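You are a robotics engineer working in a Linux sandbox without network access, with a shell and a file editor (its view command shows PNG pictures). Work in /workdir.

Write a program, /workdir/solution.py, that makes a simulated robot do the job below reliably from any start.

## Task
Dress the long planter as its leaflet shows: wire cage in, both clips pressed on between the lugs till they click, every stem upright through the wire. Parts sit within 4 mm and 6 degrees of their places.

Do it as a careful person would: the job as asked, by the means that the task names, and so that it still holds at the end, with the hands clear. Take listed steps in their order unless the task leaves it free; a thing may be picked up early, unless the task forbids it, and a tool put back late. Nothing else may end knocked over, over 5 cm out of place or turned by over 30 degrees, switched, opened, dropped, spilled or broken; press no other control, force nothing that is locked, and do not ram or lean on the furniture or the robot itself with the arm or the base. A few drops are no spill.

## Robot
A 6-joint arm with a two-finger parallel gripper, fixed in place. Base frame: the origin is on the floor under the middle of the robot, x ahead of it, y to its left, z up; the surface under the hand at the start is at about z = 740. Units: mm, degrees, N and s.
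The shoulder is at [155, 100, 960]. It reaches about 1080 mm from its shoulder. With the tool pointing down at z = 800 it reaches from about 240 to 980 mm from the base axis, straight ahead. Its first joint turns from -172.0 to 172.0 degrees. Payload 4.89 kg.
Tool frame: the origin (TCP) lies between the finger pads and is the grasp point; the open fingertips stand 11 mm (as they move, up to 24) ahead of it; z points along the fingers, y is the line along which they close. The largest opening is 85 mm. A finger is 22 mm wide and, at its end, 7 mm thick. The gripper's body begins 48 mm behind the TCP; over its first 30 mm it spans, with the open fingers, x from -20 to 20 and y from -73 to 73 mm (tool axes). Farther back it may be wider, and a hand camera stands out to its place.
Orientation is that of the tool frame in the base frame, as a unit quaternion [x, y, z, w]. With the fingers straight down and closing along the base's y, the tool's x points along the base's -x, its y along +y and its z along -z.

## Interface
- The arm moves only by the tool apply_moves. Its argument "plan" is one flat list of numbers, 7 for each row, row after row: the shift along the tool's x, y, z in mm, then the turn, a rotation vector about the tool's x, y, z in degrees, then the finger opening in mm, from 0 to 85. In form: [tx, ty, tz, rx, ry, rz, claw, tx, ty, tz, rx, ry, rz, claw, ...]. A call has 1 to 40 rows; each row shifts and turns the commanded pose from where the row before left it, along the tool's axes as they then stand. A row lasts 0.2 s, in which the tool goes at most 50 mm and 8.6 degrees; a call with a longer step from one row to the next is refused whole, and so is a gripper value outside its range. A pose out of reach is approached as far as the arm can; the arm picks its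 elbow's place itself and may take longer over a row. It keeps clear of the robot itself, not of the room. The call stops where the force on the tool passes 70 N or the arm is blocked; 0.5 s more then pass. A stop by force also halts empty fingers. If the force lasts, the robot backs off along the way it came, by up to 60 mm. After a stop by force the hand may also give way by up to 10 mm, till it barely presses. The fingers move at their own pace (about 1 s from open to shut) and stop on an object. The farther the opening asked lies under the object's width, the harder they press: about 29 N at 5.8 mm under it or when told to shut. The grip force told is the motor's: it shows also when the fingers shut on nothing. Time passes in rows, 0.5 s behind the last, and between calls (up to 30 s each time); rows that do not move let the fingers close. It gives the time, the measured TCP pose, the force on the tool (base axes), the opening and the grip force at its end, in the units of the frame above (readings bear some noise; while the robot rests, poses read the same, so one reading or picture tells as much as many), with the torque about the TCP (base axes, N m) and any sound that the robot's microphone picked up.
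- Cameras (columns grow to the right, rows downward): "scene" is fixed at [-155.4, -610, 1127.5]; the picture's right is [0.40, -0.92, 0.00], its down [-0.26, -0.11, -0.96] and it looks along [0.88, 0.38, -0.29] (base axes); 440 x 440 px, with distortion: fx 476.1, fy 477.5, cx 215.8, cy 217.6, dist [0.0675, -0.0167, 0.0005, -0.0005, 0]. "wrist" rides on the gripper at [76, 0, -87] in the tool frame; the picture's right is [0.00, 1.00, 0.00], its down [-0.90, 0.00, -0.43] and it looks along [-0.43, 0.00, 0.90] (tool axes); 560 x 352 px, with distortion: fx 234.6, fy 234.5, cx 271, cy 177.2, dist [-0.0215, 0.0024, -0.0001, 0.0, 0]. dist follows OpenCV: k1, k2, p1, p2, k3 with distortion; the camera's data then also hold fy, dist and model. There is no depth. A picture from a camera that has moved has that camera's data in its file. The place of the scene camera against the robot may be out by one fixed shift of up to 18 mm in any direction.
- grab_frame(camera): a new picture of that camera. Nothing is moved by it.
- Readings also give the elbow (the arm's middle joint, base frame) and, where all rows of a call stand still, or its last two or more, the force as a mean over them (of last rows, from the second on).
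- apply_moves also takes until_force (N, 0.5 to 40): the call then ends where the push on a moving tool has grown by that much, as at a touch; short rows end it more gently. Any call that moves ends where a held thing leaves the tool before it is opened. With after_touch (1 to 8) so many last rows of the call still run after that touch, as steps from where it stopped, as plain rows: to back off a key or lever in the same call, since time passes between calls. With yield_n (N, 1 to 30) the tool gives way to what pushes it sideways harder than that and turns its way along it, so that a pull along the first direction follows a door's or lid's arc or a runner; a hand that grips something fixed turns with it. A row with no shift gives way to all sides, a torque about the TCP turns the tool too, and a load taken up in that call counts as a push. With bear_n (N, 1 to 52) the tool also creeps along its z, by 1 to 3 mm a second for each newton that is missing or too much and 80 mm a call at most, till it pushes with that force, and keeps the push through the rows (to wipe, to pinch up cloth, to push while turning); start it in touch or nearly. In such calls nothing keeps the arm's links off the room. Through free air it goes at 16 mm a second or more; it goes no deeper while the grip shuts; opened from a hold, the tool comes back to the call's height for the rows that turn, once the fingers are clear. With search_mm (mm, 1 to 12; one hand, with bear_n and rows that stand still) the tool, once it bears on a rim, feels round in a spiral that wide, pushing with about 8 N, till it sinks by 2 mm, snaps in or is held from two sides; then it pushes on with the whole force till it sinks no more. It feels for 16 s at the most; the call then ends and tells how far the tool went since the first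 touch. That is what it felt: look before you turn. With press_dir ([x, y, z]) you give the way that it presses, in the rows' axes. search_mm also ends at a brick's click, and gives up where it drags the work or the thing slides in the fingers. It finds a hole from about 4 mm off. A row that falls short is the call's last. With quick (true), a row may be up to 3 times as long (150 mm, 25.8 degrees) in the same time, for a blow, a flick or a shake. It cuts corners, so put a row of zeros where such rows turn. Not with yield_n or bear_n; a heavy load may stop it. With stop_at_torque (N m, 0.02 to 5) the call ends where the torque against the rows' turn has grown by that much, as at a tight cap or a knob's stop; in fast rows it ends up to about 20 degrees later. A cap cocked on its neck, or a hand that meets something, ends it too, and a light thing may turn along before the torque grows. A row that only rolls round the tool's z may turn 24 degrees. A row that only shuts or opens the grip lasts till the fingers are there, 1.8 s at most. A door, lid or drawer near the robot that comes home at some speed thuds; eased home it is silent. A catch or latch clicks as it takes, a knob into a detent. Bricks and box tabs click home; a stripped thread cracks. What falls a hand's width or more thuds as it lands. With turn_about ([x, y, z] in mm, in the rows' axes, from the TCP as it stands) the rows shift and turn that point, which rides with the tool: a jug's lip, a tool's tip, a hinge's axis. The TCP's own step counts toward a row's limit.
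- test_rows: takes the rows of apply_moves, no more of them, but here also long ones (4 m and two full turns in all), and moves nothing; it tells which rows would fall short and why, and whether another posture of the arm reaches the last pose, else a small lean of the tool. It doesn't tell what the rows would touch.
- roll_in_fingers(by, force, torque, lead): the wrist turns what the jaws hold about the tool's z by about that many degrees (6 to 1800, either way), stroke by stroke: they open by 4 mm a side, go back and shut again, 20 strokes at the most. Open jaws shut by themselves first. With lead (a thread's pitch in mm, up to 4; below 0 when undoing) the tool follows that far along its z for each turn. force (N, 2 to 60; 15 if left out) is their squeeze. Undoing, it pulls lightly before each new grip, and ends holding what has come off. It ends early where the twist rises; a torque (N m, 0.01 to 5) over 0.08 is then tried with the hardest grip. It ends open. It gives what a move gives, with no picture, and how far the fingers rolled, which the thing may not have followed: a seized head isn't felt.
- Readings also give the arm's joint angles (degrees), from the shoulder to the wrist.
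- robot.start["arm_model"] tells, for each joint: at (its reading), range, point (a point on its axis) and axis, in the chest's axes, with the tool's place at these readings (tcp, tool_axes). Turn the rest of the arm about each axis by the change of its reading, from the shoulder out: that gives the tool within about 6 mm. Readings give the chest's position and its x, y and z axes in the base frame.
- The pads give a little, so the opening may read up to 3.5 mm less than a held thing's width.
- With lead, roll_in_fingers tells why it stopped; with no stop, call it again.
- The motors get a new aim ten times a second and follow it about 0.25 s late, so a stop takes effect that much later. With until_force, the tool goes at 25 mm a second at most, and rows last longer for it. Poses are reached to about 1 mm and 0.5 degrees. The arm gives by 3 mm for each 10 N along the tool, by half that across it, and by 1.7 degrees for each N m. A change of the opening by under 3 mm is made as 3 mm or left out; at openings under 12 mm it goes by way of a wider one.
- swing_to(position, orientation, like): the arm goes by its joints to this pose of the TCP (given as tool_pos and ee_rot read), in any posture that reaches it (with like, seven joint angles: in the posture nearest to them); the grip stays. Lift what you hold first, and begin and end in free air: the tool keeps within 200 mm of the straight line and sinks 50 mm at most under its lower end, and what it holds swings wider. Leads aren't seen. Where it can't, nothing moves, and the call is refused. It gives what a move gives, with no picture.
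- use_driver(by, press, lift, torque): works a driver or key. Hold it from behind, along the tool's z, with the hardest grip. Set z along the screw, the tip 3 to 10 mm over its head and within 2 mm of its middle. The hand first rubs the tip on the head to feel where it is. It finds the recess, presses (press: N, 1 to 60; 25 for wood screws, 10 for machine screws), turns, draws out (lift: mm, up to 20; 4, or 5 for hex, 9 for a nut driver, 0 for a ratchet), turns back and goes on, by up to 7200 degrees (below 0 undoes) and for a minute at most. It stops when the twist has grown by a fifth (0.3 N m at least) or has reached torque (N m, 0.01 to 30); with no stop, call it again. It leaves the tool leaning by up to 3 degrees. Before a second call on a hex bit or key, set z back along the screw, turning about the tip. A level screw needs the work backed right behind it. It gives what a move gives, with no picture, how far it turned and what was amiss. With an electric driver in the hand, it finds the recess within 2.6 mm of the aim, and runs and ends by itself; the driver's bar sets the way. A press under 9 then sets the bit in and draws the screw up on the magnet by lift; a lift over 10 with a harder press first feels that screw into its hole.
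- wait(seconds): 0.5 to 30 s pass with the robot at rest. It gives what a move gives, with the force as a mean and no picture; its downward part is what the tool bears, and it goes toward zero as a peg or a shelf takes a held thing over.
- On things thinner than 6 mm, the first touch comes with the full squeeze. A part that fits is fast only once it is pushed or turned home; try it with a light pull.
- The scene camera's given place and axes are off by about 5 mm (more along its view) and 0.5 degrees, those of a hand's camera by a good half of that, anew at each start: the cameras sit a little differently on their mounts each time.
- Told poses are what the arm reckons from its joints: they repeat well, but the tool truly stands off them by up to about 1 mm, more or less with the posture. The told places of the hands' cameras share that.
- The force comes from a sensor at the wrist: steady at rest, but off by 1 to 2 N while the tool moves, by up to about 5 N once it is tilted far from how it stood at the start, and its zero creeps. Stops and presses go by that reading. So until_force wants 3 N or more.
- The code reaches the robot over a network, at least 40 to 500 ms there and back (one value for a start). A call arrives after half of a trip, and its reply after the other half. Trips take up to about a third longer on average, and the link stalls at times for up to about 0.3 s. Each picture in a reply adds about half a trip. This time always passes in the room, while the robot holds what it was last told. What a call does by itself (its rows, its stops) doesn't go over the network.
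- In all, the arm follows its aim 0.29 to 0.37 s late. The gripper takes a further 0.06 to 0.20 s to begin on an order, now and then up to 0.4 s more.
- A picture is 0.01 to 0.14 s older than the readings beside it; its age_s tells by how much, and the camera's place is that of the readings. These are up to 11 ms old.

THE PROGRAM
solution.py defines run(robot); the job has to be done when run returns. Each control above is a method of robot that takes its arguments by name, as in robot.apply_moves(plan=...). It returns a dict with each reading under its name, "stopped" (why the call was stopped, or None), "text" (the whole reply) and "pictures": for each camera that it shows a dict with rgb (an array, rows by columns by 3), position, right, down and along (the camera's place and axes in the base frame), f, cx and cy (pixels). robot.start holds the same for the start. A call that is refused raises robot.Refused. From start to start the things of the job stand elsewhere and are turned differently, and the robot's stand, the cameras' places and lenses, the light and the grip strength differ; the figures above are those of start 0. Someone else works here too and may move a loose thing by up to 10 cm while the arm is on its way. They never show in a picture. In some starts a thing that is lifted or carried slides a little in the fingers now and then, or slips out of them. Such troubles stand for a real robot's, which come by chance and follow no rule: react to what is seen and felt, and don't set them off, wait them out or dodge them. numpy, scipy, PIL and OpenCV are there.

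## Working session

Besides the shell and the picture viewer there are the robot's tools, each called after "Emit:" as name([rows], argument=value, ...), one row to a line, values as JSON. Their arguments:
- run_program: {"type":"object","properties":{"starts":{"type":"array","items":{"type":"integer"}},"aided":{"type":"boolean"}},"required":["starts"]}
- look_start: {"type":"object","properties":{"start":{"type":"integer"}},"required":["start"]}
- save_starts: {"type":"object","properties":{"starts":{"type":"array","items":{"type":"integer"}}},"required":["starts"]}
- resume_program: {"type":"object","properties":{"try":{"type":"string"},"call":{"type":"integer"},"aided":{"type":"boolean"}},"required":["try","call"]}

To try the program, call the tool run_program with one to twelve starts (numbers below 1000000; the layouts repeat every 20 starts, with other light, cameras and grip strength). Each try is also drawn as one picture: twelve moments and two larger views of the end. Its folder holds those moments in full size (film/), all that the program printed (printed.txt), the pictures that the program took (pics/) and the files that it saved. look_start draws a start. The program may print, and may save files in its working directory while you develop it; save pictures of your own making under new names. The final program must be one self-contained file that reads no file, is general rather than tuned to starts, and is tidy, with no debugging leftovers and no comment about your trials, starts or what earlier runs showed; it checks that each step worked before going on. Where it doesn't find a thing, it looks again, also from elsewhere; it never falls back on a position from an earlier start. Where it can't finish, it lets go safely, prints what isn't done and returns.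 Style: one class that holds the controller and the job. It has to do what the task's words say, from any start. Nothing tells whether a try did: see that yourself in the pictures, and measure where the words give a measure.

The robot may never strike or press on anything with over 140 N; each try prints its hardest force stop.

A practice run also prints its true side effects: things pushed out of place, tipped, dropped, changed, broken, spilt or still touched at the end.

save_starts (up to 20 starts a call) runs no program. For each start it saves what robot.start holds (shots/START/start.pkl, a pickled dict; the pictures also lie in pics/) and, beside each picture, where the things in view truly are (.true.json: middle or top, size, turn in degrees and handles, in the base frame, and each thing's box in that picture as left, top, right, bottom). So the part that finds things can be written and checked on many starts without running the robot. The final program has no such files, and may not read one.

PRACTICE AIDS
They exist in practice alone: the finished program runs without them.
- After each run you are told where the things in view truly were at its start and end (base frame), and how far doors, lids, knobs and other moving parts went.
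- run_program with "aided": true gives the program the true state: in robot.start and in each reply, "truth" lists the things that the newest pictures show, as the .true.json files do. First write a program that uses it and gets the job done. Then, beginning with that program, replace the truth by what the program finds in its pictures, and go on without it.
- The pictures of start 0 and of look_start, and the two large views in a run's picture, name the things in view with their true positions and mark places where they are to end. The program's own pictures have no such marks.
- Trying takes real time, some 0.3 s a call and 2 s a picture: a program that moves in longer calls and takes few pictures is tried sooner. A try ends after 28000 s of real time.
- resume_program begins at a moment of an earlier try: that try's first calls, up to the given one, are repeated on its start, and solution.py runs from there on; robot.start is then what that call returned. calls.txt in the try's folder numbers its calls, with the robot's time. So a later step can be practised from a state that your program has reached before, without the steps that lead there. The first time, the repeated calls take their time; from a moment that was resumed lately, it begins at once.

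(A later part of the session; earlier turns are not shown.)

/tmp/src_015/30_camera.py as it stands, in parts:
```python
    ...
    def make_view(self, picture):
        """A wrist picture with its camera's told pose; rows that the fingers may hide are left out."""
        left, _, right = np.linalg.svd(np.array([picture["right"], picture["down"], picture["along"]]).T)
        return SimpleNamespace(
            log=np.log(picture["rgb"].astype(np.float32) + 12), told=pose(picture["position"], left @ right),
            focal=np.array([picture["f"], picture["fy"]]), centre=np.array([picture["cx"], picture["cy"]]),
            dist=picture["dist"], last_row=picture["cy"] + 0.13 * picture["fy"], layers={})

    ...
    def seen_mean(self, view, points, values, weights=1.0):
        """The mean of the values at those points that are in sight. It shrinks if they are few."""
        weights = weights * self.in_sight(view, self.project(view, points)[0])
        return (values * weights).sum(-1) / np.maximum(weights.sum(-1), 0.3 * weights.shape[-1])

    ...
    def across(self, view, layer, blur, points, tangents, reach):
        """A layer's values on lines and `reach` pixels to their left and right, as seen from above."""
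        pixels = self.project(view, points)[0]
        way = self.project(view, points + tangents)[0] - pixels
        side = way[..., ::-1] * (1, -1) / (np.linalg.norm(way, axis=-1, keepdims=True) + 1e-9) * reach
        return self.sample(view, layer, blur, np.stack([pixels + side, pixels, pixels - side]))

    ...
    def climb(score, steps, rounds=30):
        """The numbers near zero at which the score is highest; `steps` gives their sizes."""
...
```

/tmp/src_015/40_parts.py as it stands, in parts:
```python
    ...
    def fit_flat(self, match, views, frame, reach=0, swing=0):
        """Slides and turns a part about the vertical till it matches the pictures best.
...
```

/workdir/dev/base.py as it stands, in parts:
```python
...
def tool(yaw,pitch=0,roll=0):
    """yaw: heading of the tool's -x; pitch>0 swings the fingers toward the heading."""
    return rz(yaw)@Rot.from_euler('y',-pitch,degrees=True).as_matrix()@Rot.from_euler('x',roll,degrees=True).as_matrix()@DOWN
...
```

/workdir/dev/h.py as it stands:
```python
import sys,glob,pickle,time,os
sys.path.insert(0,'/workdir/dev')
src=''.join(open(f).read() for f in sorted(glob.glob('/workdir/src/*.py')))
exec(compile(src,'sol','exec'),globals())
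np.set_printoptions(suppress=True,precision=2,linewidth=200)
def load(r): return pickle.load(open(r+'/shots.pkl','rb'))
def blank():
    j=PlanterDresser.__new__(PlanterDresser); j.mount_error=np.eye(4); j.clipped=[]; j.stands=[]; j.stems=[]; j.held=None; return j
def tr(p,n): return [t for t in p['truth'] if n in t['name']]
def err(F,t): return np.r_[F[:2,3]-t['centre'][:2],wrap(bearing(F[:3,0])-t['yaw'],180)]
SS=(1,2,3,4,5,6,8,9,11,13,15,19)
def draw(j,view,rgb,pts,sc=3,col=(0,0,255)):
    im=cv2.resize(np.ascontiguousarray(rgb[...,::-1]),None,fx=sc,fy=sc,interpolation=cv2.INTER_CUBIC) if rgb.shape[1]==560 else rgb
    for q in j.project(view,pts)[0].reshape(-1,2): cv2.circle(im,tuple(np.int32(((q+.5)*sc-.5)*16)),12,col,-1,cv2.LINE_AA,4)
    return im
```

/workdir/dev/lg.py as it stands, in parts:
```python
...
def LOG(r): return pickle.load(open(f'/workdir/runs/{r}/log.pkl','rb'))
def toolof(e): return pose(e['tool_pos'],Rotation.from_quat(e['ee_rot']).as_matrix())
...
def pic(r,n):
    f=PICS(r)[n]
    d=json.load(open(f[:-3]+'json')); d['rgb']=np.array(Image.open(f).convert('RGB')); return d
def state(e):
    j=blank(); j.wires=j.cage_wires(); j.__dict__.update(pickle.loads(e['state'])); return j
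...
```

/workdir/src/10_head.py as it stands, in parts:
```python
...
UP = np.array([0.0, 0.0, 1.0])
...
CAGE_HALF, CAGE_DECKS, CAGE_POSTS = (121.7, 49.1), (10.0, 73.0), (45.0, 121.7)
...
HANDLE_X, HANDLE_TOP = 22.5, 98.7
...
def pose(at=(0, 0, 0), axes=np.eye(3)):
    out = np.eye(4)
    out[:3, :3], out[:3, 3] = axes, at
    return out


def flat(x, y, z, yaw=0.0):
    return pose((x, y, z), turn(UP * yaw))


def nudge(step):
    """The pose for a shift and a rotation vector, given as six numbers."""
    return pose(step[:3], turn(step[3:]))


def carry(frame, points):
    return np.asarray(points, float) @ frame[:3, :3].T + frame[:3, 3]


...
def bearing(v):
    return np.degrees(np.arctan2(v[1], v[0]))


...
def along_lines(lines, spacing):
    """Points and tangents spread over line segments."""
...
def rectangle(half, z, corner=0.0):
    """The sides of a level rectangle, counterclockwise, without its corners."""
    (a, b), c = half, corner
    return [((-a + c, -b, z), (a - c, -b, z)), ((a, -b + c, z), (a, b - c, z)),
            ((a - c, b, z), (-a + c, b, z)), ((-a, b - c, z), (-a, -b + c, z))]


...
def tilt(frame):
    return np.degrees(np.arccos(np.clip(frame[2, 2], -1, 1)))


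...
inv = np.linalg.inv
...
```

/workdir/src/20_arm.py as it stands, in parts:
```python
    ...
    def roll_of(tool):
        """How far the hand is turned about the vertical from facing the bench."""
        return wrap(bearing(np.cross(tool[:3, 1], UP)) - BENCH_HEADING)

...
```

```bash
cd /workdir && python3 dev/ts.py 020_start4 90 640; echo; python3 dev/ts.py 020_start15 90 520
```

```text
103 grip<set_stem<dress  d(-1,-3)>-1,-3 t1>3
128 grip<set_stem<dress  o(-47,-2)>+1,-4 t2>5
153 grip<set_stem<dress  o(46,-1)>-2,-3 t1>4
178 grip<set_stem<dress  s(-89,-2)>+2,-2 t1>3
205 grip<set_stem<dress  s(86,-0)>+1,-4 t1>3
255 grip<set_stem<dress  w(-23,-41)>-3,+4 t1>3
256 move<set_stem<dress  w(-26,-37)>+0,+2 t3>5
280 grip<set_stem<dress  w(21,43)>-5,-2 t1>5
307 grip<set_stem<dress  w(22,-42)>-1,+9 t1>6
345 feel<set_stem<dress  w(21,-33)>+0,-7 t6>1
346 grip<set_stem<dress  w(22,-40)>-1,-2 t1>3
378 feel<set_stem<dress  w(-24,43)>-4,-1 t2>5
380 grip<set_stem<dress  w(-28,42)>+1,-5 t5>6 r(-70,43)>+5,-4 t2>6
416 feel<set_stem<dress  r(-65,39)>-4,+6 t6>2
417 grip<set_stem<dress  r(-69,44)>+4,-5 t2>6
418 move<set_stem<dress  r(-65,40)>-0,-2 t6>7
452 feel<set_stem<dress  c(-1,0)>-0,+1 t0>1 d(-1,-6)>+3,+5 t3>2 o(-46,-6)>+1,+2 t5>4 o(44,-4)>-3,+4 t4>4 s(-87,-4)>-1,+2 t3>2 s(88,-4)>+2,+3 t3>2 w(21,-42)>-3,+7 t3>5 w(17,41)>+1,-3 t5>5 w(-26,-35)>+3,+3 t5>7
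453 feel<set_stem<dress  d(2,-1)>-3,+11 t2>8 s(90,-1)>+4,+0 t2>4 r(-65,37)>-5,+6 t7>2
454 grip<set_stem<dress  r(-70,44)>+5,-2 t2>6
490 feel<set_stem<dress  r(-65,42)>-3,+2 t6>1
491 grip<set_stem<dress  r(-68,44)>+3,-2 t1>4
516 feel<set_stem<dress  s(93,-1)>-3,-2 t4>3
555 grip<set_stem<dress  r(-68,-40)>+4,+0 t1>4
583 grip<set_stem<dress  r(67,-41)>+4,+0 t1>3
600 feel<take_stem<dress  o(40,-0)>-1,+2 t4>6
602 feel<take_stem<dress  o(-45,-4)>+4,+8 t4>5 o(39,2)>+0,+2 t6>6 s(90,-2)>+4,+2 t3>4 w(18,38)>+0,+2 t5>5
603 grip<take_stem<dress  r(67,44)>-4,-1 t2>5
604 move<take_stem<dress  w(18,41)>-1,-3 t5>6
610 move<travel<set_stem  w(18,-35)>+9,-5 t5>8
613 move<set_stem<dress  c(-1,2)>+1,-3 t1>0 o(-41,4)>+1,-6 t5>5 s(-88,-2)>+6,-1 t2>5 w(27,-40)>-0,-2 t8>9 w(-23,-32)>+1,-3 t7>6 r(63,43)>+0,-6 t5>6 r(70,-41)>+1,+2 t3>4 r(-65,42)>+0,-6 t4>8
628 move<travel<set_stem  c(-1,-1)>-0,+1 t0>0 o(-40,-2)>-0,-1 t5>8 o(39,4)>-0,+1 t6>8 s(-82,-4)>-1,+0 t5>8 s(94,0)>-0,-2 t4>7 w(27,-42)>-4,+8 t9>8 w(-27,37)>+2,-1 t6>7 w(17,38)>+8,+6 t6>5 w(-22,-35)>-1,+2 t6>9 r(63,37)>-0,+1 t6>8 r(71,-39)>-1,+2 t4>7 r(-65,36)>-5,+7 t8>5 r(-65,-40)>-4,-2 t4>8
630 feel<set_stem<dress  o(-41,-3)>-2,-1 t8>8
631 move<set_stem<dress  w(25,43)>-1,-0 t5>8

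128 grip<set_stem<dress  o(44,-1)>+0,-4 t2>4
153 grip<set_stem<dress  o(-47,-4)>+2,-1 t2>3
178 grip<set_stem<dress  s(88,-3)>+1,-4 t2>5
203 grip<set_stem<dress  s(-91,-2)>+1,-2 t1>2
228 grip<set_stem<dress  w(21,41)>+4,+1 t1>4
253 grip<set_stem<dress  w(20,-42)>-3,+2 t1>3
278 grip<set_stem<dress  w(-23,40)>+4,+1 t2>6
313 grip<set_stem<dress  w(18,-40)>-0,+4 t3>4 w(-24,-40)>+2,+6 t1>5
341 feel<set_stem<dress  d(-2,-3)>+2,-2 t1>3 o(-45,-5)>+5,+3 t3>6 w(25,42)>+1,-0 t4>6
350 feel<set_stem<dress  s(-90,-4)>+2,+1 t2>2
359 feel<set_stem<dress  s(-88,-2)>+5,+3 t2>5
368 feel<set_stem<dress  c(-1,1)>+1,-0 t0>0 s(89,-8)>+1,-2 t5>5
419 feel<set_stem<dress  c(1,1)>-1,+2 t0>1 d(-0,-6)>+7,+9 t3>5 o(44,-5)>+3,+4 t4>3 o(-40,-2)>+0,+3 t6>6 s(90,-9)>+0,+4 t5>4 s(-83,1)>+0,+9 t5>8 w(26,42)>+0,+3 t6>8 w(-19,41)>+1,+2 t6>8 w(17,-36)>+2,+3 t4>5 w(-22,-34)>+0,+3 t5>8 r(68,42)>-0,+4 t1>4
420 feel<set_stem<dress  d(7,3)>-0,+5 t5>8 o(48,-1)>+3,+1 t3>5
421 grip<set_stem<dress  c(0,3)>-0,-1 t1>0 r(-70,44)>+0,-4 t2>1
422 move<set_stem<dress  r(-70,41)>+2,+4 t1>5
446 grip<set_stem<dress  r(67,-39)>-1,-2 t2>3
```

```bash
cd /workdir && cat > dev/t29.py <<'E'
exec(open('/workdir/dev/lg.py').read())
r=sys.argv[1]; L=LOG(r); a,b=int(sys.argv[2]),int(sys.argv[3])
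j=state(L[a]); C=j.cage; P=j.planter
for i in range(a,b):
    e=L[i]
    if e['call']=='grab_frame' and ('set_stem' in e['where'][:14] or 'stands_well' in e['where']):
        v=j.make_view(pic(r,e['n'])); F,s=j.fit_flat(j.cage_match,[v],C); Q,s2=j.fit_flat(j.planter_match,[v],P)
        T=toolof(L[i-1]); t=tr(e,'cage') or tr(L[i-1],'cage')
        print(e['n'],e['where'][5:10],'roll %4.0f slant %2.0f'%(j.roll_of(T),180-tilt(T)),'cage %.2f'%s,(inv(C)@F)[:2,3],'%.1f'%bearing((inv(C)@F)[:3,0]),'planter %.2f'%s2,(inv(P)@Q)[:2,3],'true',carry(inv(C),t[0]['centre'])[:2] if t else '')
E
python3 dev/t29.py 020_start15 95 425; python3 dev/lg.py s "020_start15:417,413,392,226" 1.5 2 2>&1 | tail -1
```

```text
100 set_s roll    1 slant 45 cage 0.37 [0.1  0.38] 0.0 planter 0.64 [-0.17 -0.44] true [ 0.9  -0.61]
106 measu roll   45 slant 32 cage 0.29 [-0.67  1.  ] 0.6 planter 0.69 [ 0.63 -0.22] true [ 0.9  -0.61]
108 measu roll  -45 slant 33 cage 0.18 [-0.02 -0.88] -0.3 planter 0.85 [ 1.15 -0.36] true [ 0.9  -0.61]
125 set_s roll  131 slant 47 cage 0.43 [0.33 0.31] 0.3 planter 0.63 [1.02 0.52] true [ 0.9  -0.61]
131 measu roll   45 slant 32 cage 0.27 [-0.64  1.02] 0.2 planter 0.72 [ 1.08 -0.17] true [ 0.9  -0.61]
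133 measu roll  -45 slant 32 cage 0.22 [-0.41 -0.34] -0.1 planter 0.73 [-0.25 -0.2 ] true [ 0.9  -0.61]
150 set_s roll -115 slant 37 cage 0.14 [ 0.49 -1.27] -0.4 planter 0.78 [1.19 0.25] true [ 0.9  -0.61]
156 measu roll  -45 slant 32 cage 0.13 [ 0.35 -0.93] -0.3 planter 0.82 [ 1.27 -0.32] true [ 0.9  -0.61]
158 measu roll   45 slant 32 cage 0.29 [0.16 0.91] 0.3 planter 0.69 [ 0.5 -0.2] true [ 0.9  -0.61]
175 set_s roll  147 slant 46 cage 0.38 [-0.02  0.31] 0.4 planter 0.60 [-0.56  0.31] true [ 0.9  -0.61]
181 measu roll  -30 slant 32 cage 0.25 [-0.19  0.62] -0.1 planter 0.77 [1.24 0.13] true [ 0.9  -0.61]
183 measu roll -120 slant 32 cage 0.23 [ 0.13 -0.92] -0.1 planter 0.78 [0.76 0.66] true [ 0.9  -0.61]
200 set_s roll   -9 slant 35 cage 0.23 [ 0.1  -0.73] 0.0 planter 0.60 [-0.56 -0.89] true [ 0.9  -0.61]
206 measu roll   60 slant 32 cage 0.36 [0.02 0.95] 0.3 planter 0.67 [ 2.73 -0.18] true [ 0.9  -0.61]
208 measu roll  150 slant 32 cage 0.29 [ 0.25 -0.41] 0.1 planter 0.72 [ 0.97 -0.16] true [ 0.9  -0.61]
225 set_s roll -123 slant 46 cage 0.22 [-0.07 -1.37] 0.1 planter 0.64 [0.19 1.14] true [ 0.9  -0.61]
231 measu roll  -90 slant 32 cage 0.12 [0.22 1.49] 1.1 planter 0.68 [1.41 0.12] true [ 0.9  -0.61]
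233 measu roll    0 slant 32 cage 0.27 [-0.11  0.34] -0.2 planter 0.75 [ 1.2  -0.11] true [ 0.9  -0.61]
250 set_s roll   19 slant 52 cage 0.30 [-0.25  1.11] 0.3 planter 0.74 [ 0.71 -0.42] true [ 0.9  -0.61]
256 measu roll   75 slant 20 cage 0.22 [-0.34  0.56] 0.2 planter 0.64 [-0.3  -0.54] true [ 0.9  -0.61]
258 measu roll  135 slant 32 cage 0.26 [-0.47  0.2 ] 0.3 planter 0.71 [-0.03  0.11] true [ 0.9  -0.61]
275 set_s roll -119 slant 44 cage 0.15 [ 0.08 -1.65] -0.3 planter 0.69 [-3.79  0.7 ] true [ 0.9  -0.61]
281 measu roll  -75 slant 32 cage 0.10 [0.28 1.44] 1.2 planter 0.74 [ 1.33 -0.32] true [ 0.9  -0.61]
283 measu roll   15 slant 32 cage 0.24 [-0.01  0.42] -0.1 planter 0.74 [ 1.51 -0.22] true [ 0.9  -0.61]
285 measu roll  -60 slant 32 cage 0.14 [ 0.59 -1.54] -0.3 planter 0.64 [ 3.29 -0.93] true [ 0.9  -0.61]
287 measu roll    0 slant 32 cage 0.20 [0.79 0.09] -0.4 planter 0.73 [ 1.81 -0.08] true [ 0.9  -0.61]
289 measu roll   45 slant 32 cage 0.31 [-0.15  0.69] 0.3 planter 0.65 [ 0.48 -0.39] true [ 0.9  -0.61]
291 measu roll    0 slant 32 cage 0.21 [0.36 0.07] -0.3 planter 0.65 [-0.09 -0.06] true [ 0.9  -0.61]
293 measu roll  -75 slant 32 cage 0.10 [0.5  1.67] 1.4 planter 0.73 [ 1.57 -0.26] true [ 0.9  -0.61]
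310 set_s roll  -37 slant 51 cage 0.25 [0.14 0.33] -0.1 planter 0.66 [ 1.01 -0.6 ] true [ 0.9  -0.61]
316 measu roll -135 slant 32 cage 0.13 [0.75 1.57] 1.3 planter 0.72 [1.77 0.41] true [ 0.9  -0.61]
319 measu roll  135 slant 32 cage 0.29 [0.15 0.07] 0.3 planter 0.68 [-0.65 -0.05] true [ 0.9  -0.61]
321 measu roll  -45 slant 32 cage 0.09 [ 0.23 -0.39] -0.1 planter 0.80 [ 1.47 -0.72] true [ 0.9  -0.61]
323 measu roll  -90 slant 32 cage 0.10 [ 0.23 -0.51] -0.1 planter 0.71 [ 2.82 -0.64] true [ 0.9  -0.61]
340 set_s roll  108 slant 55 cage 0.24 [-0.64 -0.11] 0.3 planter 0.64 [5.64 0.36] true [ 0.9  -0.61]
349 set_s roll  100 slant 53 cage 0.31 [ 0.25 -0.22] 0.3 planter 0.58 [ 8.95 -0.49] true [1.66 0.03]
358 set_s roll  102 slant 52 cage 0.27 [0.9  0.19] 0.1 planter 0.63 [ 6.54 -0.09] true [ 2.31 -0.73]
367 set_s roll  103 slant 52 cage 0.27 [1.15 0.18] -0.0 planter 0.61 [ 9.47 -0.28] true [ 2.31 -0.73]
391 set_s roll   98 slant 54 cage 0.33 [1.33 0.48] -0.2 planter 0.54 [8.94 0.05] true [ 3.07 -0.09]
397 measu roll   60 slant 20 cage 0.24 [0.69 0.92] -0.3 planter 0.69 [ 1.13 -0.49] true [ 3.07 -0.09]
399 measu roll    0 slant 32 cage 0.22 [1.1  1.02] -0.5 planter 0.75 [1.09 0.04] true [ 3.07 -0.09]
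401 measu roll   90 slant  8 cage 0.14 [ 0.96 -0.09] 0.4 planter 0.51 [-1.12  0.4 ] true [ 3.07 -0.09]
418 set_s roll  -89 slant 55 cage 0.10 [0.62 2.04] -0.1 planter 0.66 [2.35 0.3 ] true [ 3.07 -0.09]
424 measu roll  -45 slant 20 cage 0.16 [1.58 0.77] -0.1 planter 0.79 [ 1.56 -0.65] true [2.43 0.68]
KeyError: 417
```

```bash
cd /workdir && python3 dev/lg.py s "020_start15:418,275,281,125" 1.6 2 2>&1 | tail -1
```

```text
(no output)
```

View /workdir/v/a.png

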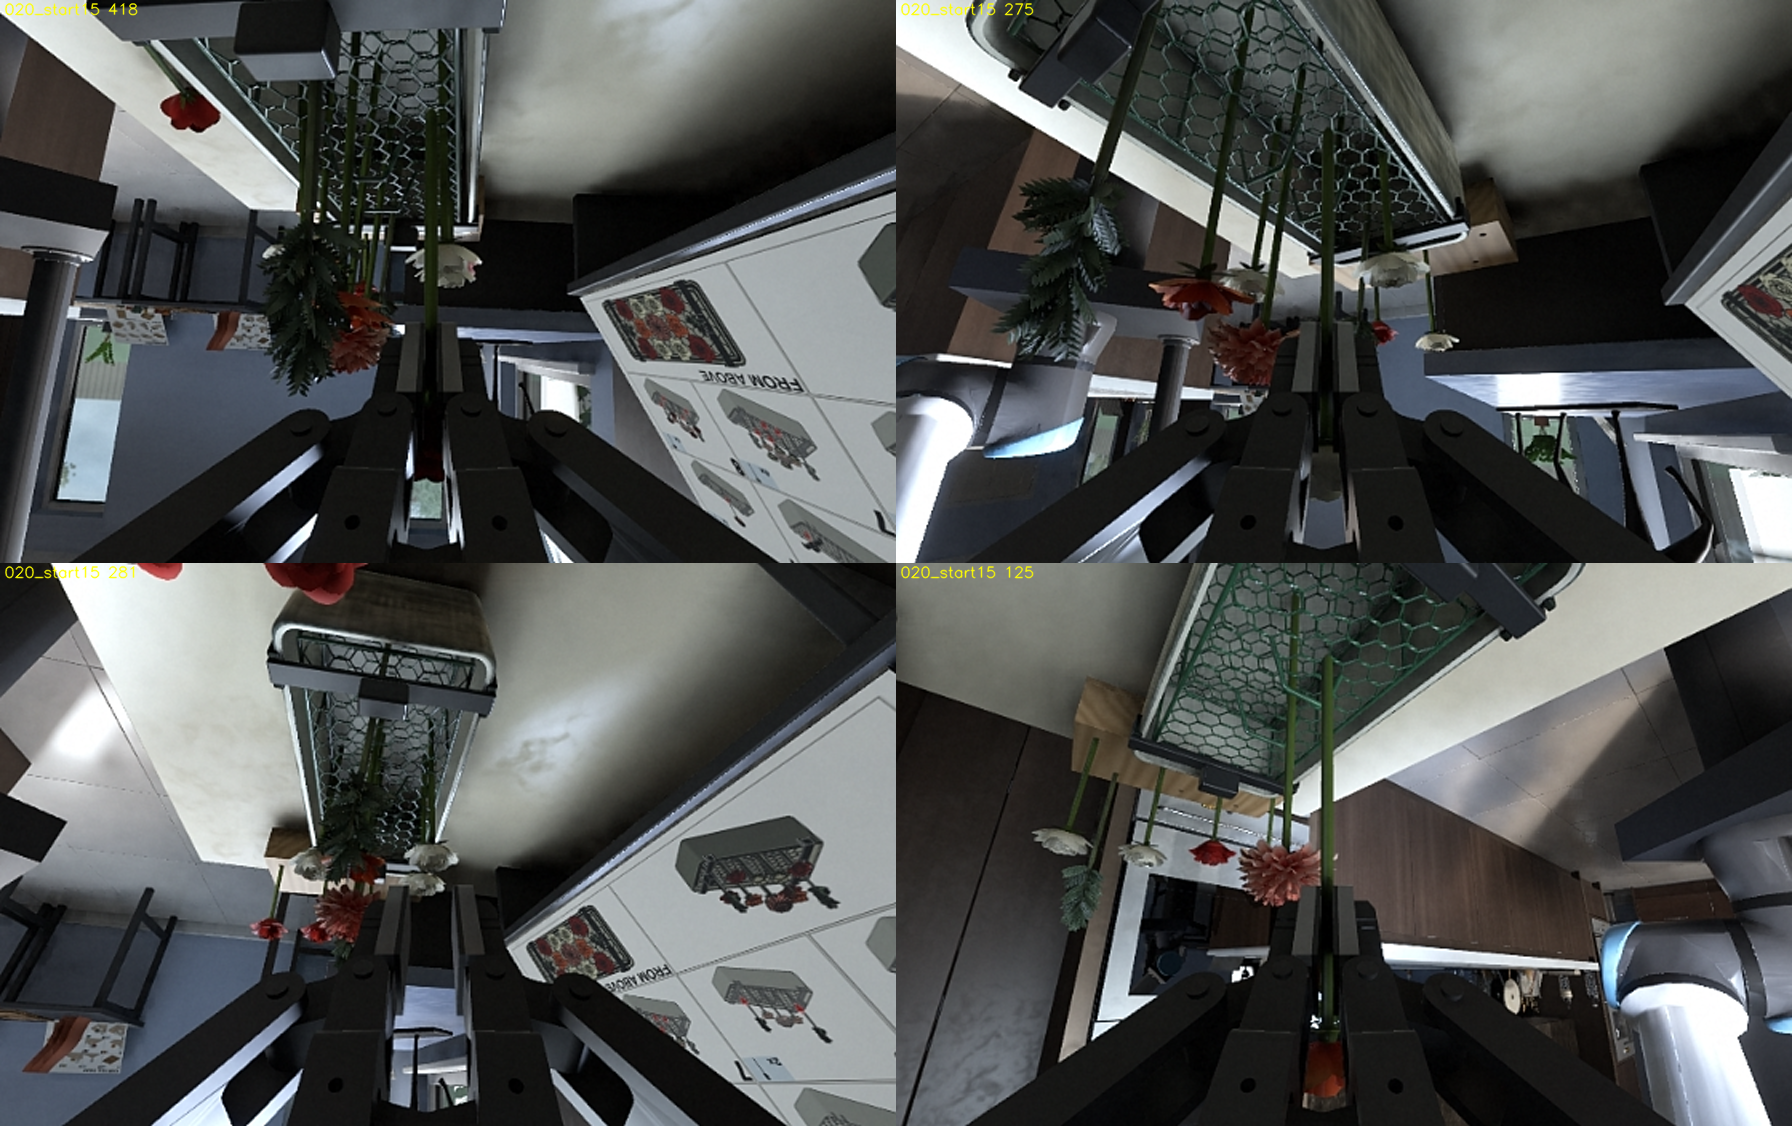

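```bash
cd /workdir && cat > dev/t30.py <<'E'
exec(open('/workdir/dev/lg.py').read())
def mk(w,k=6,near=None):
    def match(views,frame,blur):
        points, tangents = carry(frame, j.wires[0]), j.wires[1] @ frame[:3, :3].T
        total=0
        for view in views:
            l,o,r=j.across(view,'wire',blur,points,tangents,1.5+1.5*blur); g=o-(l+r)/2
            l,o,r=j.across(view,'grey',blur,points,tangents,1.5+1.5*blur)
            s=np.maximum(o-np.maximum(l,r),0)*w[0]+np.maximum(np.minimum(l,r)-o,0)*w[1]
            total+=j.seen_mean(view,points,np.tanh((g+s)*k))
        return total/len(views)
    return match
V={'old':mk((0,0)),'b.3':mk((.3,0)),'b.6':mk((.6,0)),'b.5d.3':mk((.5,.3)),'b1d.5k3':mk((1,.5),3)}
for r,a,b in (('020_start15',95,335),('020_start4',95,376),('020_start8',110,420)):
    L=LOG(r); j=state(L[a]); C=j.cage; out={k:[] for k in V}; hov=[]; T=[]
    for i in range(a,b):
        e=L[i]
        if e['call']=='grab_frame' and ('set_stem' in e['where'][:14] or 'stands_well' in e['where']):
            v=j.make_view(pic(r,e['n'])); hov.append('set_stem' in e['where'][:14])
            t=tr(e,'cage') or tr(L[i-1],'cage'); T.append(carry(inv(C),t[0]['centre'])[:2] if t else (np.nan,np.nan))
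            for k,m in V.items():
                F,s=j.fit_flat(m,[v],C); out[k].append([*(inv(C)@F)[:2,3],bearing((inv(C)@F)[:3,0]),s,m([v],F@flat(7.5,4.3,0),.7),m([v],F@flat(3,2,0),.7)])
    hov=np.array(hov); print(r,'truth',np.nanmean(T,0),np.nanstd(T,0))
    for k in V:
        o=np.array(out[k]); print('  %-8s'%k,'mean',o[:,:3].mean(0),'sd',o[:,:3].std(0),'hover mean',o[hov,:2].mean(0),'sd',o[hov,:2].std(0),'score min/med %.2f %.2f'%(o[:,3].min(),np.median(o[:,3])),'off',o[:,4:].max(0))
E
time python3 dev/t30.py
```

```text
020_start15 truth [ 0.9  -0.61] [0. 0.]
  old      mean [0.08 0.14 0.16] sd [0.35 0.91 0.47] hover mean [ 0.1  -0.29] sd [0.2  0.92] score min/med 0.09 0.23 off [0.01 0.09]
  b.3      mean [0.47 0.51 0.33] sd [0.27 0.46 0.08] hover mean [0.43 0.45] sd [0.17 0.54] score min/med 0.21 0.35 off [0.05 0.17]
  b.6      mean [0.53 0.57 0.34] sd [0.29 0.5  0.1 ] hover mean [0.46 0.47] sd [0.17 0.56] score min/med 0.27 0.39 off [0.08 0.24]
  b.5d.3   mean [0.45 0.51 0.31] sd [0.25 0.43 0.12] hover mean [0.37 0.44] sd [0.16 0.49] score min/med 0.34 0.44 off [0.16 0.27]
  b1d.5k3  mean [0.51 0.55 0.34] sd [0.24 0.43 0.11] hover mean [0.41 0.45] sd [0.12 0.48] score min/med 0.27 0.36 off [0.16 0.25]
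020_start4 truth [ 0.34 -0.23] [0. 0.]
  old      mean [-0.15 -0.1   0.14] sd [0.27 0.3  0.13] hover mean [-0.06  0.01] sd [0.32 0.34] score min/med 0.08 0.22 off [-0.    0.06]
  b.3      mean [0.03 0.03 0.18] sd [0.33 0.35 0.14] hover mean [0.17 0.06] sd [0.45 0.34] score min/med 0.23 0.31 off [0.03 0.16]
  b.6      mean [0.05 0.05 0.18] sd [0.37 0.38 0.15] hover mean [0.22 0.08] sd [0.5  0.35] score min/med 0.26 0.36 off [0.06 0.23]
  b.5d.3   mean [-0.01  0.    0.17] sd [0.3  0.33 0.16] hover mean [0.06 0.03] sd [0.41 0.29] score min/med 0.31 0.41 off [0.11 0.27]
  b1d.5k3  mean [0.02 0.   0.18] sd [0.3  0.33 0.17] hover mean [0.12 0.02] sd [0.4  0.26] score min/med 0.24 0.32 off [0.12 0.25]
020_start8 truth [ 0.68 -0.28] [0. 0.]
  old      mean [0.33 0.21 0.18] sd [0.38 0.8  0.38] hover mean [0.5  0.08] sd [0.49 0.45] score min/med 0.04 0.15 off [-0.    0.08]
  b.3      mean [0.71 0.33 0.26] sd [0.34 0.5  0.1 ] hover mean [0.73 0.05] sd [0.38 0.49] score min/med 0.17 0.25 off [0.03 0.13]
  b.6      mean [0.75 0.37 0.26] sd [0.37 0.53 0.11] hover mean [0.75 0.03] sd [0.42 0.52] score min/med 0.19 0.30 off [0.06 0.21]
  b.5d.3   mean [0.68 0.29 0.27] sd [0.33 0.52 0.11] hover mean [0.69 0.06] sd [0.38 0.47] score min/med 0.23 0.33 off [0.13 0.23]
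  b1d.5k3  mean [0.73 0.31 0.28] sd [0.34 0.54 0.12] hover mean [0.73 0.02] sd [0.38 0.49] score min/med 0.17 0.26 off [0.12 0.22]
real	1m28.439s
user	1m28.471s
sys	0m0.668s
```

```bash
cd /workdir && python3 - <<'E'
import re,glob,pickle
for f in sorted(glob.glob('runs/01[4-9]*/printed.txt')+glob.glob('runs/020*/printed.txt')):
    t=open(f).read(); g=re.findall(r'gauge [\d.]+ \[([^\]]*)\]',t)
    v=[[float(x) for x in a.split()] for a in g]
    big=[(i,a) for i,a in enumerate(v) if max(abs(a[0]),abs(a[2]))>6]
    c=re.findall(r'cage hold \[([^\]]*)\] ([\d.]+)',t)
    try: L=pickle.load(open(f.replace('printed.txt','log.pkl'),'rb')); n=(len(L),L[-1]['time_s'],sum('held' in (e['stopped'] or '') for e in L))
    except Exception as e: n=None
    print(f[5:16],n,len(v),big[:9],[' '.join(a.split())+'/'+b for a,b in c][:2])
E
python3 dev/t25.py; head -c 1500 runs/020_start0/printed.txt
```

```text
014_start0/ (34, 71.7, 0) 0 [] []
014_start1/ (57, None, 0) 0 [] []
014_start2/ (59, None, 0) 0 [] []
014_start3/ (44, 99.1, 0) 0 [] []
014_start4/ (87, None, 0) 0 [] []
014_start5/ (57, None, 0) 0 [] []
014_start6/ (77, 177.5, 0) 0 [] []
014_start7/ (57, None, 0) 0 [] []
015_start0/ (50, 116.7, 0) 0 [] []
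015_start3/ (378, None, 0) 0 [] []
015_start7/ (243, 630.4, 0) 0 [] []
016_start0/ (225, None, 0) 4 [] ['0.8 -0.4 0.4 -0.1 0.2 0./0.48']
016_start3/ (225, None, 0) 4 [] ['0.3 -0.2 0.6 0.1 0.1 0.1/0.54']
016_start6/ (225, None, 0) 4 [] ['0.5 0.1 0.4 0.1 0.2 0.1/0.62']
016_start8/ (289, 764.7, 0) 4 [] ['0.2 0.1 0.8 0. 0.1 -0./0.46', '0. -0.1 0.1 0.1 0.1 0.1/0.46']
017_start0/ None 0 [] []
018_start0/ None 0 [] []
019_start0/ (87, None, 0) 0 [] ['0.5 -0.5 0.7 -0.1 0.3 -0.2/0.48']
019_start15 (85, None, 0) 0 [] ['0.3 -1. 0.3 0.4 0.2 -0./0.65']
019_start4/ (93, None, 0) 0 [] ['0.2 -0. 0.6 0.1 0.2 0.2/0.59']
019_start8/ (109, None, 0) 0 [] ['-0.2 -0.2 1.4 0.1 0.2 -0./0.45']
020_start0/ (111, 223.5, 0) 0 [] ['1.4 -3.8 -7.9 11.1 6.4 0.1/0.30', '-2.8 -0. 4.8 -0. -10.2 0./0.32']
020_start15 (4788, 11550.3, 0) 58 [(16, [-33.2, 1.1, -0.2]), (17, [40.0, -2.2, 7.9]), (18, [-33.2, -1.8, -0.1]), (19, [40.0, -0.5, 7.6]), (20, [-35.0, -1.1, 0.5]), (21, [40.1, -1.7, 8.8]), (40, [38.7, -1.6, 0.1]), (41, [22.2, -0.1, -5.4]), (49, [40.0, -1.4, -0.1])] ['-0.8 -0.3 0.4 0.3 0.2 -0./0.65']
020_start4/ (4795, 10940.1, 2) 48 [(18, [-22.0, -0.0, -0.3]), (19, [40.0, -0.7, 5.2]), (20, [31.7, -1.5, 0.6])] ['-0. -0.4 0.4 0.2 0.1 -0./0.59']
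020_start8/ (11087, 27014.2, 2) 59 [(13, [8.5, 0.2, -6.7]), (30, [24.5, -0.1, 11.3]), (31, [-2.2, -1.5, -7.1]), (32, [7.5, 0.0, 2.7]), (35, [20.3, 0.4, 13.9]), (36, [-18.5, -0.6, -1.6]), (37, [-22.3, -0.3, 2.5]), (38, [40.0, 1.0, -3.1]), (39, [4.3, -0.7, -14.2])] ['-0.3 -0.6 0.6 -0.1 0.5 0./0.46']
016_start0 4 gauge err [3.35 0.43] [1.61 1.6 ] prior err [3.35 1.2 ] [2.08 1.29] dz 0.01 settle [-0.07 -0.12 -0.25] [0.13 0.16 0.39]
016_start3 4 gauge err [3.97 0.1 ] [0.58 2.32] prior err [3.35 0.23] [0.73 3.38] dz 0.55 settle [ 0.   -0.05 -0.12] [0.   0.05 0.22]
016_start6 4 gauge err [4.52 0.92] [1.34 3.21] prior err [3.4 0.3] [1.66 1.96] dz 0.57 settle [0.03 0.05 0.02] [0.04 0.09 0.11]
016_start8 4 gauge err [ 0.69 -0.84] [1.29 1.44] prior err [-0.18 -0.71] [0.53 1.71] dz 0.33 settle [-0.07  0.07 -0.15] [0.04 0.19 0.27]
020_start15 39 gauge err [1.68 0.6 ] [2.18 1.53] prior err [0.42 0.27] [1.13 1.21] dz 0.06 settle [-0.02  0.05 -0.07] [0.2  0.22 0.23]
020_start4 36 gauge err [ 2.09 -0.41] [1.29 1.38] prior err [ 0.78 -0.17] [1.58 1.19] dz 0.09 settle [0.03 0.04 0.  ] [0.18 0.21 0.3 ]
020_start8 25 gauge err [2.74 1.67] [1.67 1.81] prior err [-0.1   1.29] [1.15 1.78] dz 0.60 settle [-0.   -0.   -0.06] [0.09 0.06 0.23]
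find planter 0.67 2.2
find cage 0.38 0.2
planter 0.59 0.5
cage hold [ 1.4 -3.8 -7.9 11.1  6.4  0.1] 0.30
cage z 77.2
planter 0.56 0.4
cage hold [ -2.8  -0.    4.8  -0.  -10.2   0. ] 0.32
cage z 78.8
planter 0.52 0.6
cage hold [-1.4 -0.1  1.3 -0.1 -1.5 -0.1] 0.30
cage z 68.9
planter 0.58 0.4
cage hold [ 0.4 -0.8  1.  -0.1 -1.8  0.3] 0.31
cage z 77.4
setting the cage in: the cage does not go in
find planter 0.67 0.1
find cage 0.16 9.1
setting the cage in: the cage has moved
find planter 0.68 0.1
find cage 0.17 0.2
planter 0.56 0.1
cage hold [ 1.1 -0.1  0.7 -0.6  0.3 -0. ] 0.25
cage z 72.0
planter 0.61 0.3
cage hold [ 0.1  0.3 -0.2 -1.8  0.2  0. ] 0.27
cage z 71.7
planter 0.58 0.2
cage hold [-0.4 -0.1  0.   0.1 -0.1 -0.1] 0.27
cage z 72.0
planter 0.54 0.4
cage hold [-0.   0.2  0.4 -0.1  0.   0.2] 0.26
cage z 66.7
setting the cage in: the cage does not go in
find planter 0.68 0.1
find cage 0.17 2.8
planter 0.57 0.3
cage hold [ 1.  -0.7  0.  -0.7  0.4 -0.2] 0.26
cage z 71.8
planter 0.52 1.0
cage hold [-0.2  0.5 -0.2 -1.9  0.   0.3] 0.27
cage z 71.4
planter 0.54 0.8
cage hold [-0.  -0.2  0.5  0.8 -0.  -0.1] 0.26
cage z 68.0
planter 0.52 0.5
cage hold [ 0.4  1.4 -0.9 -7.3  0.2 -0.3] 0.23
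cage z 72.5
setting the cage in: the cage does not go in
Not done: setting the cage in; finding the stems; the first clip; the second clip; finding the planter; all stems.
```

```bash
cd /workdir && python3 dev/lg.py d 020_start0 14 62 cage | cut -c1-170; grep -h pressed runs/019*/printed.txt runs/020*/printed.txt | cut -c1-150 | head -20
```

```text
 14 snap<look<overviews<sightings<find<loc [507 213 790] y-135 t0
 15 travel<look<find<locate_planter<set_ca uvz  745.2  229.2  977.6 r   0 s 14 F[0 0 0] g85.3   [507 213 790] y-135 t0
 16 snap<look<find<locate_planter<set_cage [507 213 790] y-135 t0
 17 travel<look<find<set_cage<persist<dres uvz  559.2  211.1  977.8 r   0 s 14 F[ 0  0 -1] g85.3   [507 213 790] y-135 t0
 18 snap<look<find<set_cage<persist<dress  [507 213 790] y-135 t0
 19 travel<pick_up<set_cage<persist<dress  uvz  506.9  211.8  922.7 r  -1 s  0 F[1 0 0] g66.3   [507 213 790] y-135 t0
 20 snap<pick_up<set_cage<persist<dress    [507 213 790] y-135 t0
 21 feel<pick_up<set_cage<persist<dress    uvz  506.6  212.1  841.5 r  -1 s  0 F[0 0 0] g66.3   [507 213 790] y-135 t0
 22 grip<pick_up<set_cage<persist<dress    uvz  506.6  212.1  841.7 r  -0 s  0 F[0 0 0] g47.3   [508 212 790] y-135 t0
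 23 travel<set_cage<persist<dress          uvz  693.5  229.7  955.8 r -15 s  0 F[ 0  0 -1] g47.6   [694 230 902] y-150 t0
 24 snap<set_cage<persist<dress            [694 230 901] y-150 t1
 25 set_cage<persist<dress                 uvz  699.0  232.3  942.6 r -14 s 13 F[-1  0 -1] g47.6   [687 229 890] y-149 t13
 26 feel<set_cage<persist<dress            uvz  699.8  231.9  930.8 r -14 s 13 F[ 0  0 -2] g47.6 stopped in row 6: the force on the tool changed by as much a  [687 229 87
 27 set_cage<persist<dress                 uvz  699.1  230.7  961.3 r -14 s 13 F[ 0  0 -2] g47.6   [687 228 909] y-149 t14
 28 snap<set_cage<persist<dress            [687 228 909] y-149 t14
 29 set_cage<persist<dress                 uvz  699.6  228.3  938.5 r -14 s 12 F[ 0  0 -1] g47.6   [689 235 885] y-149 t13
 30 feel<set_cage<persist<dress            uvz  699.3  228.3  927.4 r -14 s 12 F[-1  0 -1] g47.6 stopped in row 5: the force on the tool changed by as much a  [689 235 87
 31 set_cage<persist<dress                 uvz  699.0  227.3  956.1 r -14 s 12 F[ 0  0 -2] g47.6   [689 233 903] y-149 t13
 32 snap<set_cage<persist<dress            [688 234 904] y-149 t13
 33 set_cage<persist<dress                 uvz  698.7  226.5  937.9 r -14 s 12 F[ 0  0 -1] g47.6   [688 234 885] y-149 t14
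 34 feel<set_cage<persist<dress            uvz  698.8  227.1  916.2 r -14 s 12 F[ 0  1 -2] g47.6 stopped in row 8: the force on the tool changed by as much a  [686 233 86
 35 set_cage<persist<dress                 uvz  697.7  226.2  954.8 r -14 s 12 F[ 0  0 -2] g47.6   [685 233 903] y-149 t16
 36 snap<set_cage<persist<dress            [685 233 903] y-149 t16
 37 set_cage<persist<dress                 uvz  699.5  227.0  936.1 r -15 s 13 F[-1  1 -1] g47.6   [688 235 884] y-149 t16
 38 feel<set_cage<persist<dress            uvz  699.3  226.9  923.7 r -15 s 13 F[ 0  0 -2] g47.6 stopped in row 6: the force on the tool changed by as much a  [687 236 87
 39 set_cage<persist<dress                 uvz  700.4  226.3  954.4 r -15 s 13 F[ 0  0 -2] g47.6   [689 236 903] y-149 t17
 40 travel<put_down<persist<dress          uvz  512.6  209.2  870.9 r  -0 s 13 F[ 0  0 -2] g47.3   [501 214 819] y-135 t13
 41 feel<put_down<persist<dress            uvz  512.6  209.2  860.9 r  -0 s 13 F[0 0 0] g47.3 stopped in row 7: the force on the tool changed by as much a  [502 214 809] 
 42 grip<let_go<put_down<persist<dress     uvz  512.6  209.2  861.0 r  -0 s 13 F[0 0 0] g62.6   [490 216 790] y-136 t0
 43 let_go<put_down<persist<dress          uvz  517.2  206.3  885.6 r  -0 s 13 F[ 0  1 -1] g62.6   [490 216 790] y-136 t0
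 44 let_go<put_down<persist<dress          uvz  517.5  206.3  940.9 r  -0 s 13 F[-1  0 -1] g62.6   [490 216 790] y-136 t0
 45 travel<look<find<locate_planter<set_ca uvz  745.7  230.7  982.5 r   0 s 14 F[ 0  0 -1] g61.9   [490 216 790] y-136 t0
 46 snap<look<find<locate_planter<set_cage [490 216 790] y-136 t0
 47 travel<look<find<set_cage<persist<dres uvz  559.2  212.4  983.8 r  -0 s 14 F[ 0  0 -1] g62.6   [490 216 790] y-136 t0
 48 snap<look<find<set_cage<persist<dress  [490 216 790] y-136 t0
 49 travel<pick_up<set_cage<persist<dress  uvz  516.4  214.2  922.0 r  -1 s  0 F[0 0 0] g66.0   [490 216 790] y-136 t0
 50 snap<pick_up<set_cage<persist<dress    [490 216 790] y-136 t0
 51 travel<look<find<locate_planter<set_ca uvz  744.2  231.0  983.1 r   0 s 14 F[-1  0 -1] g66.0   [490 216 790] y-136 t0
 52 snap<look<find<locate_planter<set_cage [490 216 790] y-136 t0
 53 travel<look<find<set_cage<persist<dres uvz  568.3  214.9  984.3 r   0 s 14 F[ 0  0 -1] g66.3   [490 216 790] y-136 t0
 54 snap<look<find<set_cage<persist<dress  [490 216 790] y-136 t0
 55 travel<pick_up<set_cage<persist<dress  uvz  515.2  215.5  922.4 r  -1 s  0 F[0 0 0] g66.0   [490 216 790] y-136 t0
 56 snap<pick_up<set_cage<persist<dress    [490 216 790] y-136 t0
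 57 feel<pick_up<set_cage<persist<dress    uvz  515.7  213.8  842.1 r  -1 s  0 F[0 0 0] g66.0   [490 216 790] y-136 t0
 58 grip<pick_up<set_cage<persist<dress    uvz  515.8  213.8  842.4 r  -1 s  0 F[0 0 0] g47.6   [490 214 790] y-136 t0
 59 travel<set_cage<persist<dress          uvz  693.5  230.6  955.0 r -15 s  0 F[ 0  0 -1] g47.6   [668 237 903] y-149 t0
 60 snap<set_cage<persist<dress            [668 237 903] y-149 t0
 61 set_cage<persist<dress                 uvz  693.8  231.2  936.4 r -15 s  1 F[ 0  0 -1] g47.6   [669 238 884] y-149 t1
 62 feel<set_cage<persist<dress            uvz  694.5  230.2  918.7 r -14 s  1 F[ 0 -1 -1] g47.6 stopped in row 7: the force on the tool changed by as much a  [670 237 86
[0.28 0.3] clip 0 0 5.2 pressed 1 -0.6 [ 3.4  0.6 -0.4]
[0.47 0.1] clip 0 0 8.6 clip 0 1.4 11.4 clip 0 -1.4 5.3 pressed 1 0.0 [-0.2  0.6  3.2]
[0.34 0.6] clip 0 0 10.0 clip 0 1.4 1.0 pressed 1 -2.3 [ 0.6 -2.4  1.3]
[0.64 0.3] clip 0 0 1.1 pressed 1 -1.7 [-3.4  1.6  4.2]
[0.31 0.3] clip 0 0 9.8 clip 0 1.4 10.8 clip 0 -1.4 11.1 clip 0 2.8 12.9 clip 0 -2.8 12.6 clip 1.5 0 1.3 pressed 1 -0.5 [-0.3 -1.  -0.2]
[0.55 0.4] clip 0 0 1.1 pressed 1 -0.5 [-2.   2.6  4.3]
[0.36 0.8] clip 0 0 7.8 clip 0 1.4 10.3 clip 0 -1.4 10.1 clip 0 2.8 10.8 clip 0 -2.8 10.6 clip 1.5 0 3.0 pressed 1 -1.7 [-4.   2.2  3. ]
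[0.38 0.6] clip 0 0 9.9 clip 0 1.4 8.8 clip 0 -1.4 0.4 pressed 1 -2.4 [-1.1  3.   2.7]
[0.33 0.1] (0,0) 1.0 pressed 1 -1.4 [-3.5 -0.3  2. ]
[0.63 0.3] (0,0) 1.0 pressed 1 -1.6 [-4.   1.7  3.6]
[0.34 0.5] (0,0) 4.0 pressed 1 2.6 [-3.6  2.1  3.6]
[0.55 0.3] (0,0) 0.8 pressed 1 -0.7 [-2.8  1.6  4. ]
[0.34 0.8] (0,0) 0.9 pressed 1 -1.8 [-3.5  0.4  2.4]
[0.39 0.6] (0,0) 7.3 pressed 1 -2.4 [-7.1  3.4 23.1]
```

```bash
cd /workdir && cat > dev/t31.py <<'E'
exec(open('/workdir/dev/lg.py').read())
NS=len(along_lines(rectangle(CAGE_HALF,10)*2+[((0,0,10),(0,0,73))]*8+[((0,-11,0),(0,11,0))]*2,4.0)[0])
def parts(view,frame,blur):
    points, tangents = carry(frame, j.wires[0]), j.wires[1] @ frame[:3, :3].T
    l,o,r=j.across(view,'wire',blur,points,tangents,1.5+1.5*blur); g=o-(l+r)/2
    l,o,r=j.across(view,'grey',blur,points,tangents,1.5+1.5*blur)
    v=np.tanh((g+.3*np.maximum(o-np.maximum(l,r),0))*6)
    return j.seen_mean(view,points[:NS],v[:NS]),j.seen_mean(view,points[NS:],v[NS:])
grip=pose(UP*HANDLE_TOP)
for r in ('020_start0','020_start4','020_start8','020_start15','019_start0','016_start3','016_start6'):
    L=LOG(r); i=next(i for i,e in enumerate(L) if e['where'].startswith('snap<set_cage')); j=state(L[i]); v=j.make_view(pic(r,L[i]['n']))
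    start=j.tool@j.held.hold@grip
    def m(step,blur): return np.mean(parts(v,start@nudge(step)@inv(grip),blur))
    def refine(step):
        for blur in (1.5,.7): step=step+j.climb(lambda s:100*m(step+s,blur),(1,1,1,.5,.5,.5))
        return step
    s=refine(np.zeros(6)); print(r,NS,len(j.wires[0]),'prior',np.array(parts(v,start@inv(grip),.7)),'local',s,np.array(parts(v,start@nudge(s)@inv(grip),.7)))
    T=sorted(itertools.product([0],(-4,0,4),(0,-4,-8),np.arange(-12,13,2),np.arange(-12,13,4),[0]),key=lambda t:-m(t,1.5))[:4]
    for t in T:
        s=refine(np.array(t,float)); print('    ',np.array(t),'%.2f'%m(t,1.5),s,np.array(parts(v,start@nudge(s)@inv(grip),.7)))
    i=next(i for i,e in enumerate(L) if e['where'].startswith('snap<pick_up<set_cage')); j=state(L[i]); v=j.make_view(pic(r,L[i-2]['n']))
    print('   bench',np.array(parts(v,j.spare,.7)),[np.array(parts(v,j.spare@flat(x,y,0),.7)) for x,y in ((15,0),(7.5,13),(0,26),(30,0))])
E
time python3 dev/t31.py
```

```text
020_start0 484 1132 prior [0.16 0.03] local [ 1.02 -0.73 -1.8  -0.41  0.06 -0.29] [0.67 0.48]
     [ 0 -4 -8 12  4  0] 0.31 [ 2.41 -4.35 -5.17 11.09  5.68  0.04] [0.64 0.1 ]
     [ 0 -4  0 10  0  0] 0.30 [ 1.11 -6.41  4.57 11.18  0.34 -0.42] [0.64 0.21]
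     [ 0  0 -4  0  0  0] 0.29 [ 1.02 -0.73 -1.8  -0.41  0.06 -0.29] [0.67 0.48]
     [ 0 -4  0 10  4  0] 0.27 [-0.83 -5.2  -1.26 11.19  5.75  0.03] [0.63 0.05]
   bench [0.51 0.32] [array([0.25, 0.3 ]), array([-0.02,  0.28]), array([0.1 , 0.24]), array([0.28, 0.28])]
020_start4 484 1132 prior [0.7 0.6] local [-0.07 -0.44  0.55  0.33  0.09  0.05] [0.74 0.61]
     [0 0 0 0 0 0] 0.61 [-0.07 -0.44  0.55  0.33  0.09  0.05] [0.74 0.61]
     [ 0 -4  0 12  0  0] 0.37 [-0.07 -6.35  5.89 12.74  0.07 -0.07] [0.67 0.26]
     [ 0  0  0 -2  0  0] 0.32 [-0.08 -0.44  0.54  0.33  0.09  0.05] [0.74 0.61]
     [ 0 -4  0 12  4  0] 0.31 [ 1.92 -5.29  0.93 12.84  4.82  0.37] [0.68 0.16]
   bench [0.61 0.34] [array([0.3 , 0.33]), array([0.01, 0.29]), array([0.12, 0.24]), array([0.33, 0.3 ])]
020_start8 484 1132 prior [0.52 0.44] local [-0.57 -0.55  0.84 -0.05 -0.1   0.06] [0.62 0.54]
     [0 0 0 0 0 0] 0.53 [-0.57 -0.55  0.84 -0.05 -0.1   0.06] [0.62 0.54]
     [ 0  0  0 -2  0  0] 0.43 [-0.57 -0.55  0.84 -0.06 -0.1   0.06] [0.62 0.54]
     [ 0 -4  0 12  0  0] 0.31 [ 0.44 -6.86  4.99 13.96  1.48 -0.13] [0.59 0.21]
     [ 0 -4  0 12  4  0] 0.27 [ 1.7  -5.8   0.75 14.    5.55  0.39] [0.59 0.15]
   bench [0.37 0.28] [array([0.18, 0.27]), array([0.01, 0.25]), array([0.08, 0.21]), array([0.2 , 0.25])]
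020_start15 484 1132 prior [0.68 0.46] local [-0.77 -0.01  0.34  0.29  0.14  0.18] [0.76 0.73]
     [0 0 0 0 0 0] 0.60 [-0.77 -0.01  0.34  0.29  0.14  0.18] [0.76 0.73]
     [ 0 -4  0 12  0  0] 0.36 [-1.3  -6.55  7.13 13.01 -0.52 -0.21] [0.65 0.31]
     [ 0 -4  0 12  4  0] 0.36 [ 0.71 -4.77 -0.52 12.98  4.86  0.36] [0.61 0.21]
     [0 0 0 2 0 0] 0.36 [-0.77 -0.01  0.35  0.29  0.14  0.18] [0.76 0.73]
   bench [0.73 0.38] [array([0.35, 0.36]), array([0.01, 0.32]), array([0.13, 0.26]), array([0.38, 0.33])]
019_start0 484 1132 prior [0.59 0.41] local [ 0.47 -0.56  0.78  0.2   0.23 -0.12] [0.63 0.5 ]
     [0 0 0 0 0 0] 0.49 [ 0.47 -0.56  0.78  0.2   0.23 -0.12] [0.63 0.5 ]
     [ 0 -4 -4 12  4  0] 0.32 [ 1.95 -3.77 -2.35 11.85  5.82  0.67] [0.52 0.11]
     [ 0  0  0 -2  0  0] 0.32 [ 0.46 -0.56  0.78  0.2   0.23 -0.12] [0.63 0.5 ]
     [ 0 -4  0 12  0  0] 0.32 [ 0.71 -6.19  6.99 11.62  0.77 -0.31] [0.62 0.22]
   bench [0.51 0.31] [array([0.25, 0.3 ]), array([-0.03,  0.28]), array([0.1 , 0.23]), array([0.28, 0.28])]
016_start3 484 1132 prior [0.67 0.51] local [ 0.22  0.11  0.26 -0.13 -0.03  0.23] [0.69 0.61]
     [0 0 0 0 0 0] 0.58 [ 0.22  0.11  0.26 -0.13 -0.03  0.23] [0.69 0.61]
     [ 0 -4  0 12  0  0] 0.38 [ 0.31 -6.17  6.82 12.3   0.19 -0.02] [0.61 0.3 ]
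     [ 0 -4  0 12 -4  0] 0.38 [-0.89 -4.36 -0.26 12.46 -4.58 -0.2 ] [0.58 0.16]
     [ 0 -4 -4 12  4  0] 0.32 [ 1.32 -3.88 -3.06 12.19  5.48  0.47] [0.61 0.13]
   bench [0.51 0.31] [array([0.26, 0.3 ]), array([-0.  ,  0.27]), array([0.1 , 0.22]), array([0.27, 0.27])]
016_start6 484 1132 prior [0.68 0.55] local [ 0.51  0.37  0.19 -0.04  0.05  0.19] [0.73 0.67]
     [0 0 0 0 0 0] 0.59 [ 0.51  0.37  0.19 -0.04  0.05  0.19] [0.73 0.67]
     [0 0 0 2 0 0] 0.36 [0.53 0.27 0.31 0.03 0.08 0.17] [0.73 0.67]
     [ 0 -4  0 12  0  0] 0.36 [ 0.51 -6.55  7.87 13.21  0.15 -0.  ] [0.6  0.29]
     [ 0 -4  0 12  4  0] 0.29 [ 1.83 -4.49  0.41 13.2   4.74  0.78] [0.58 0.17]
   bench [0.67 0.4 ] [array([0.33, 0.38]), array([0.01, 0.34]), array([0.13, 0.28]), array([0.34, 0.35])]
real	0m36.124s
user	0m35.739s
sys	0m0.638s
```

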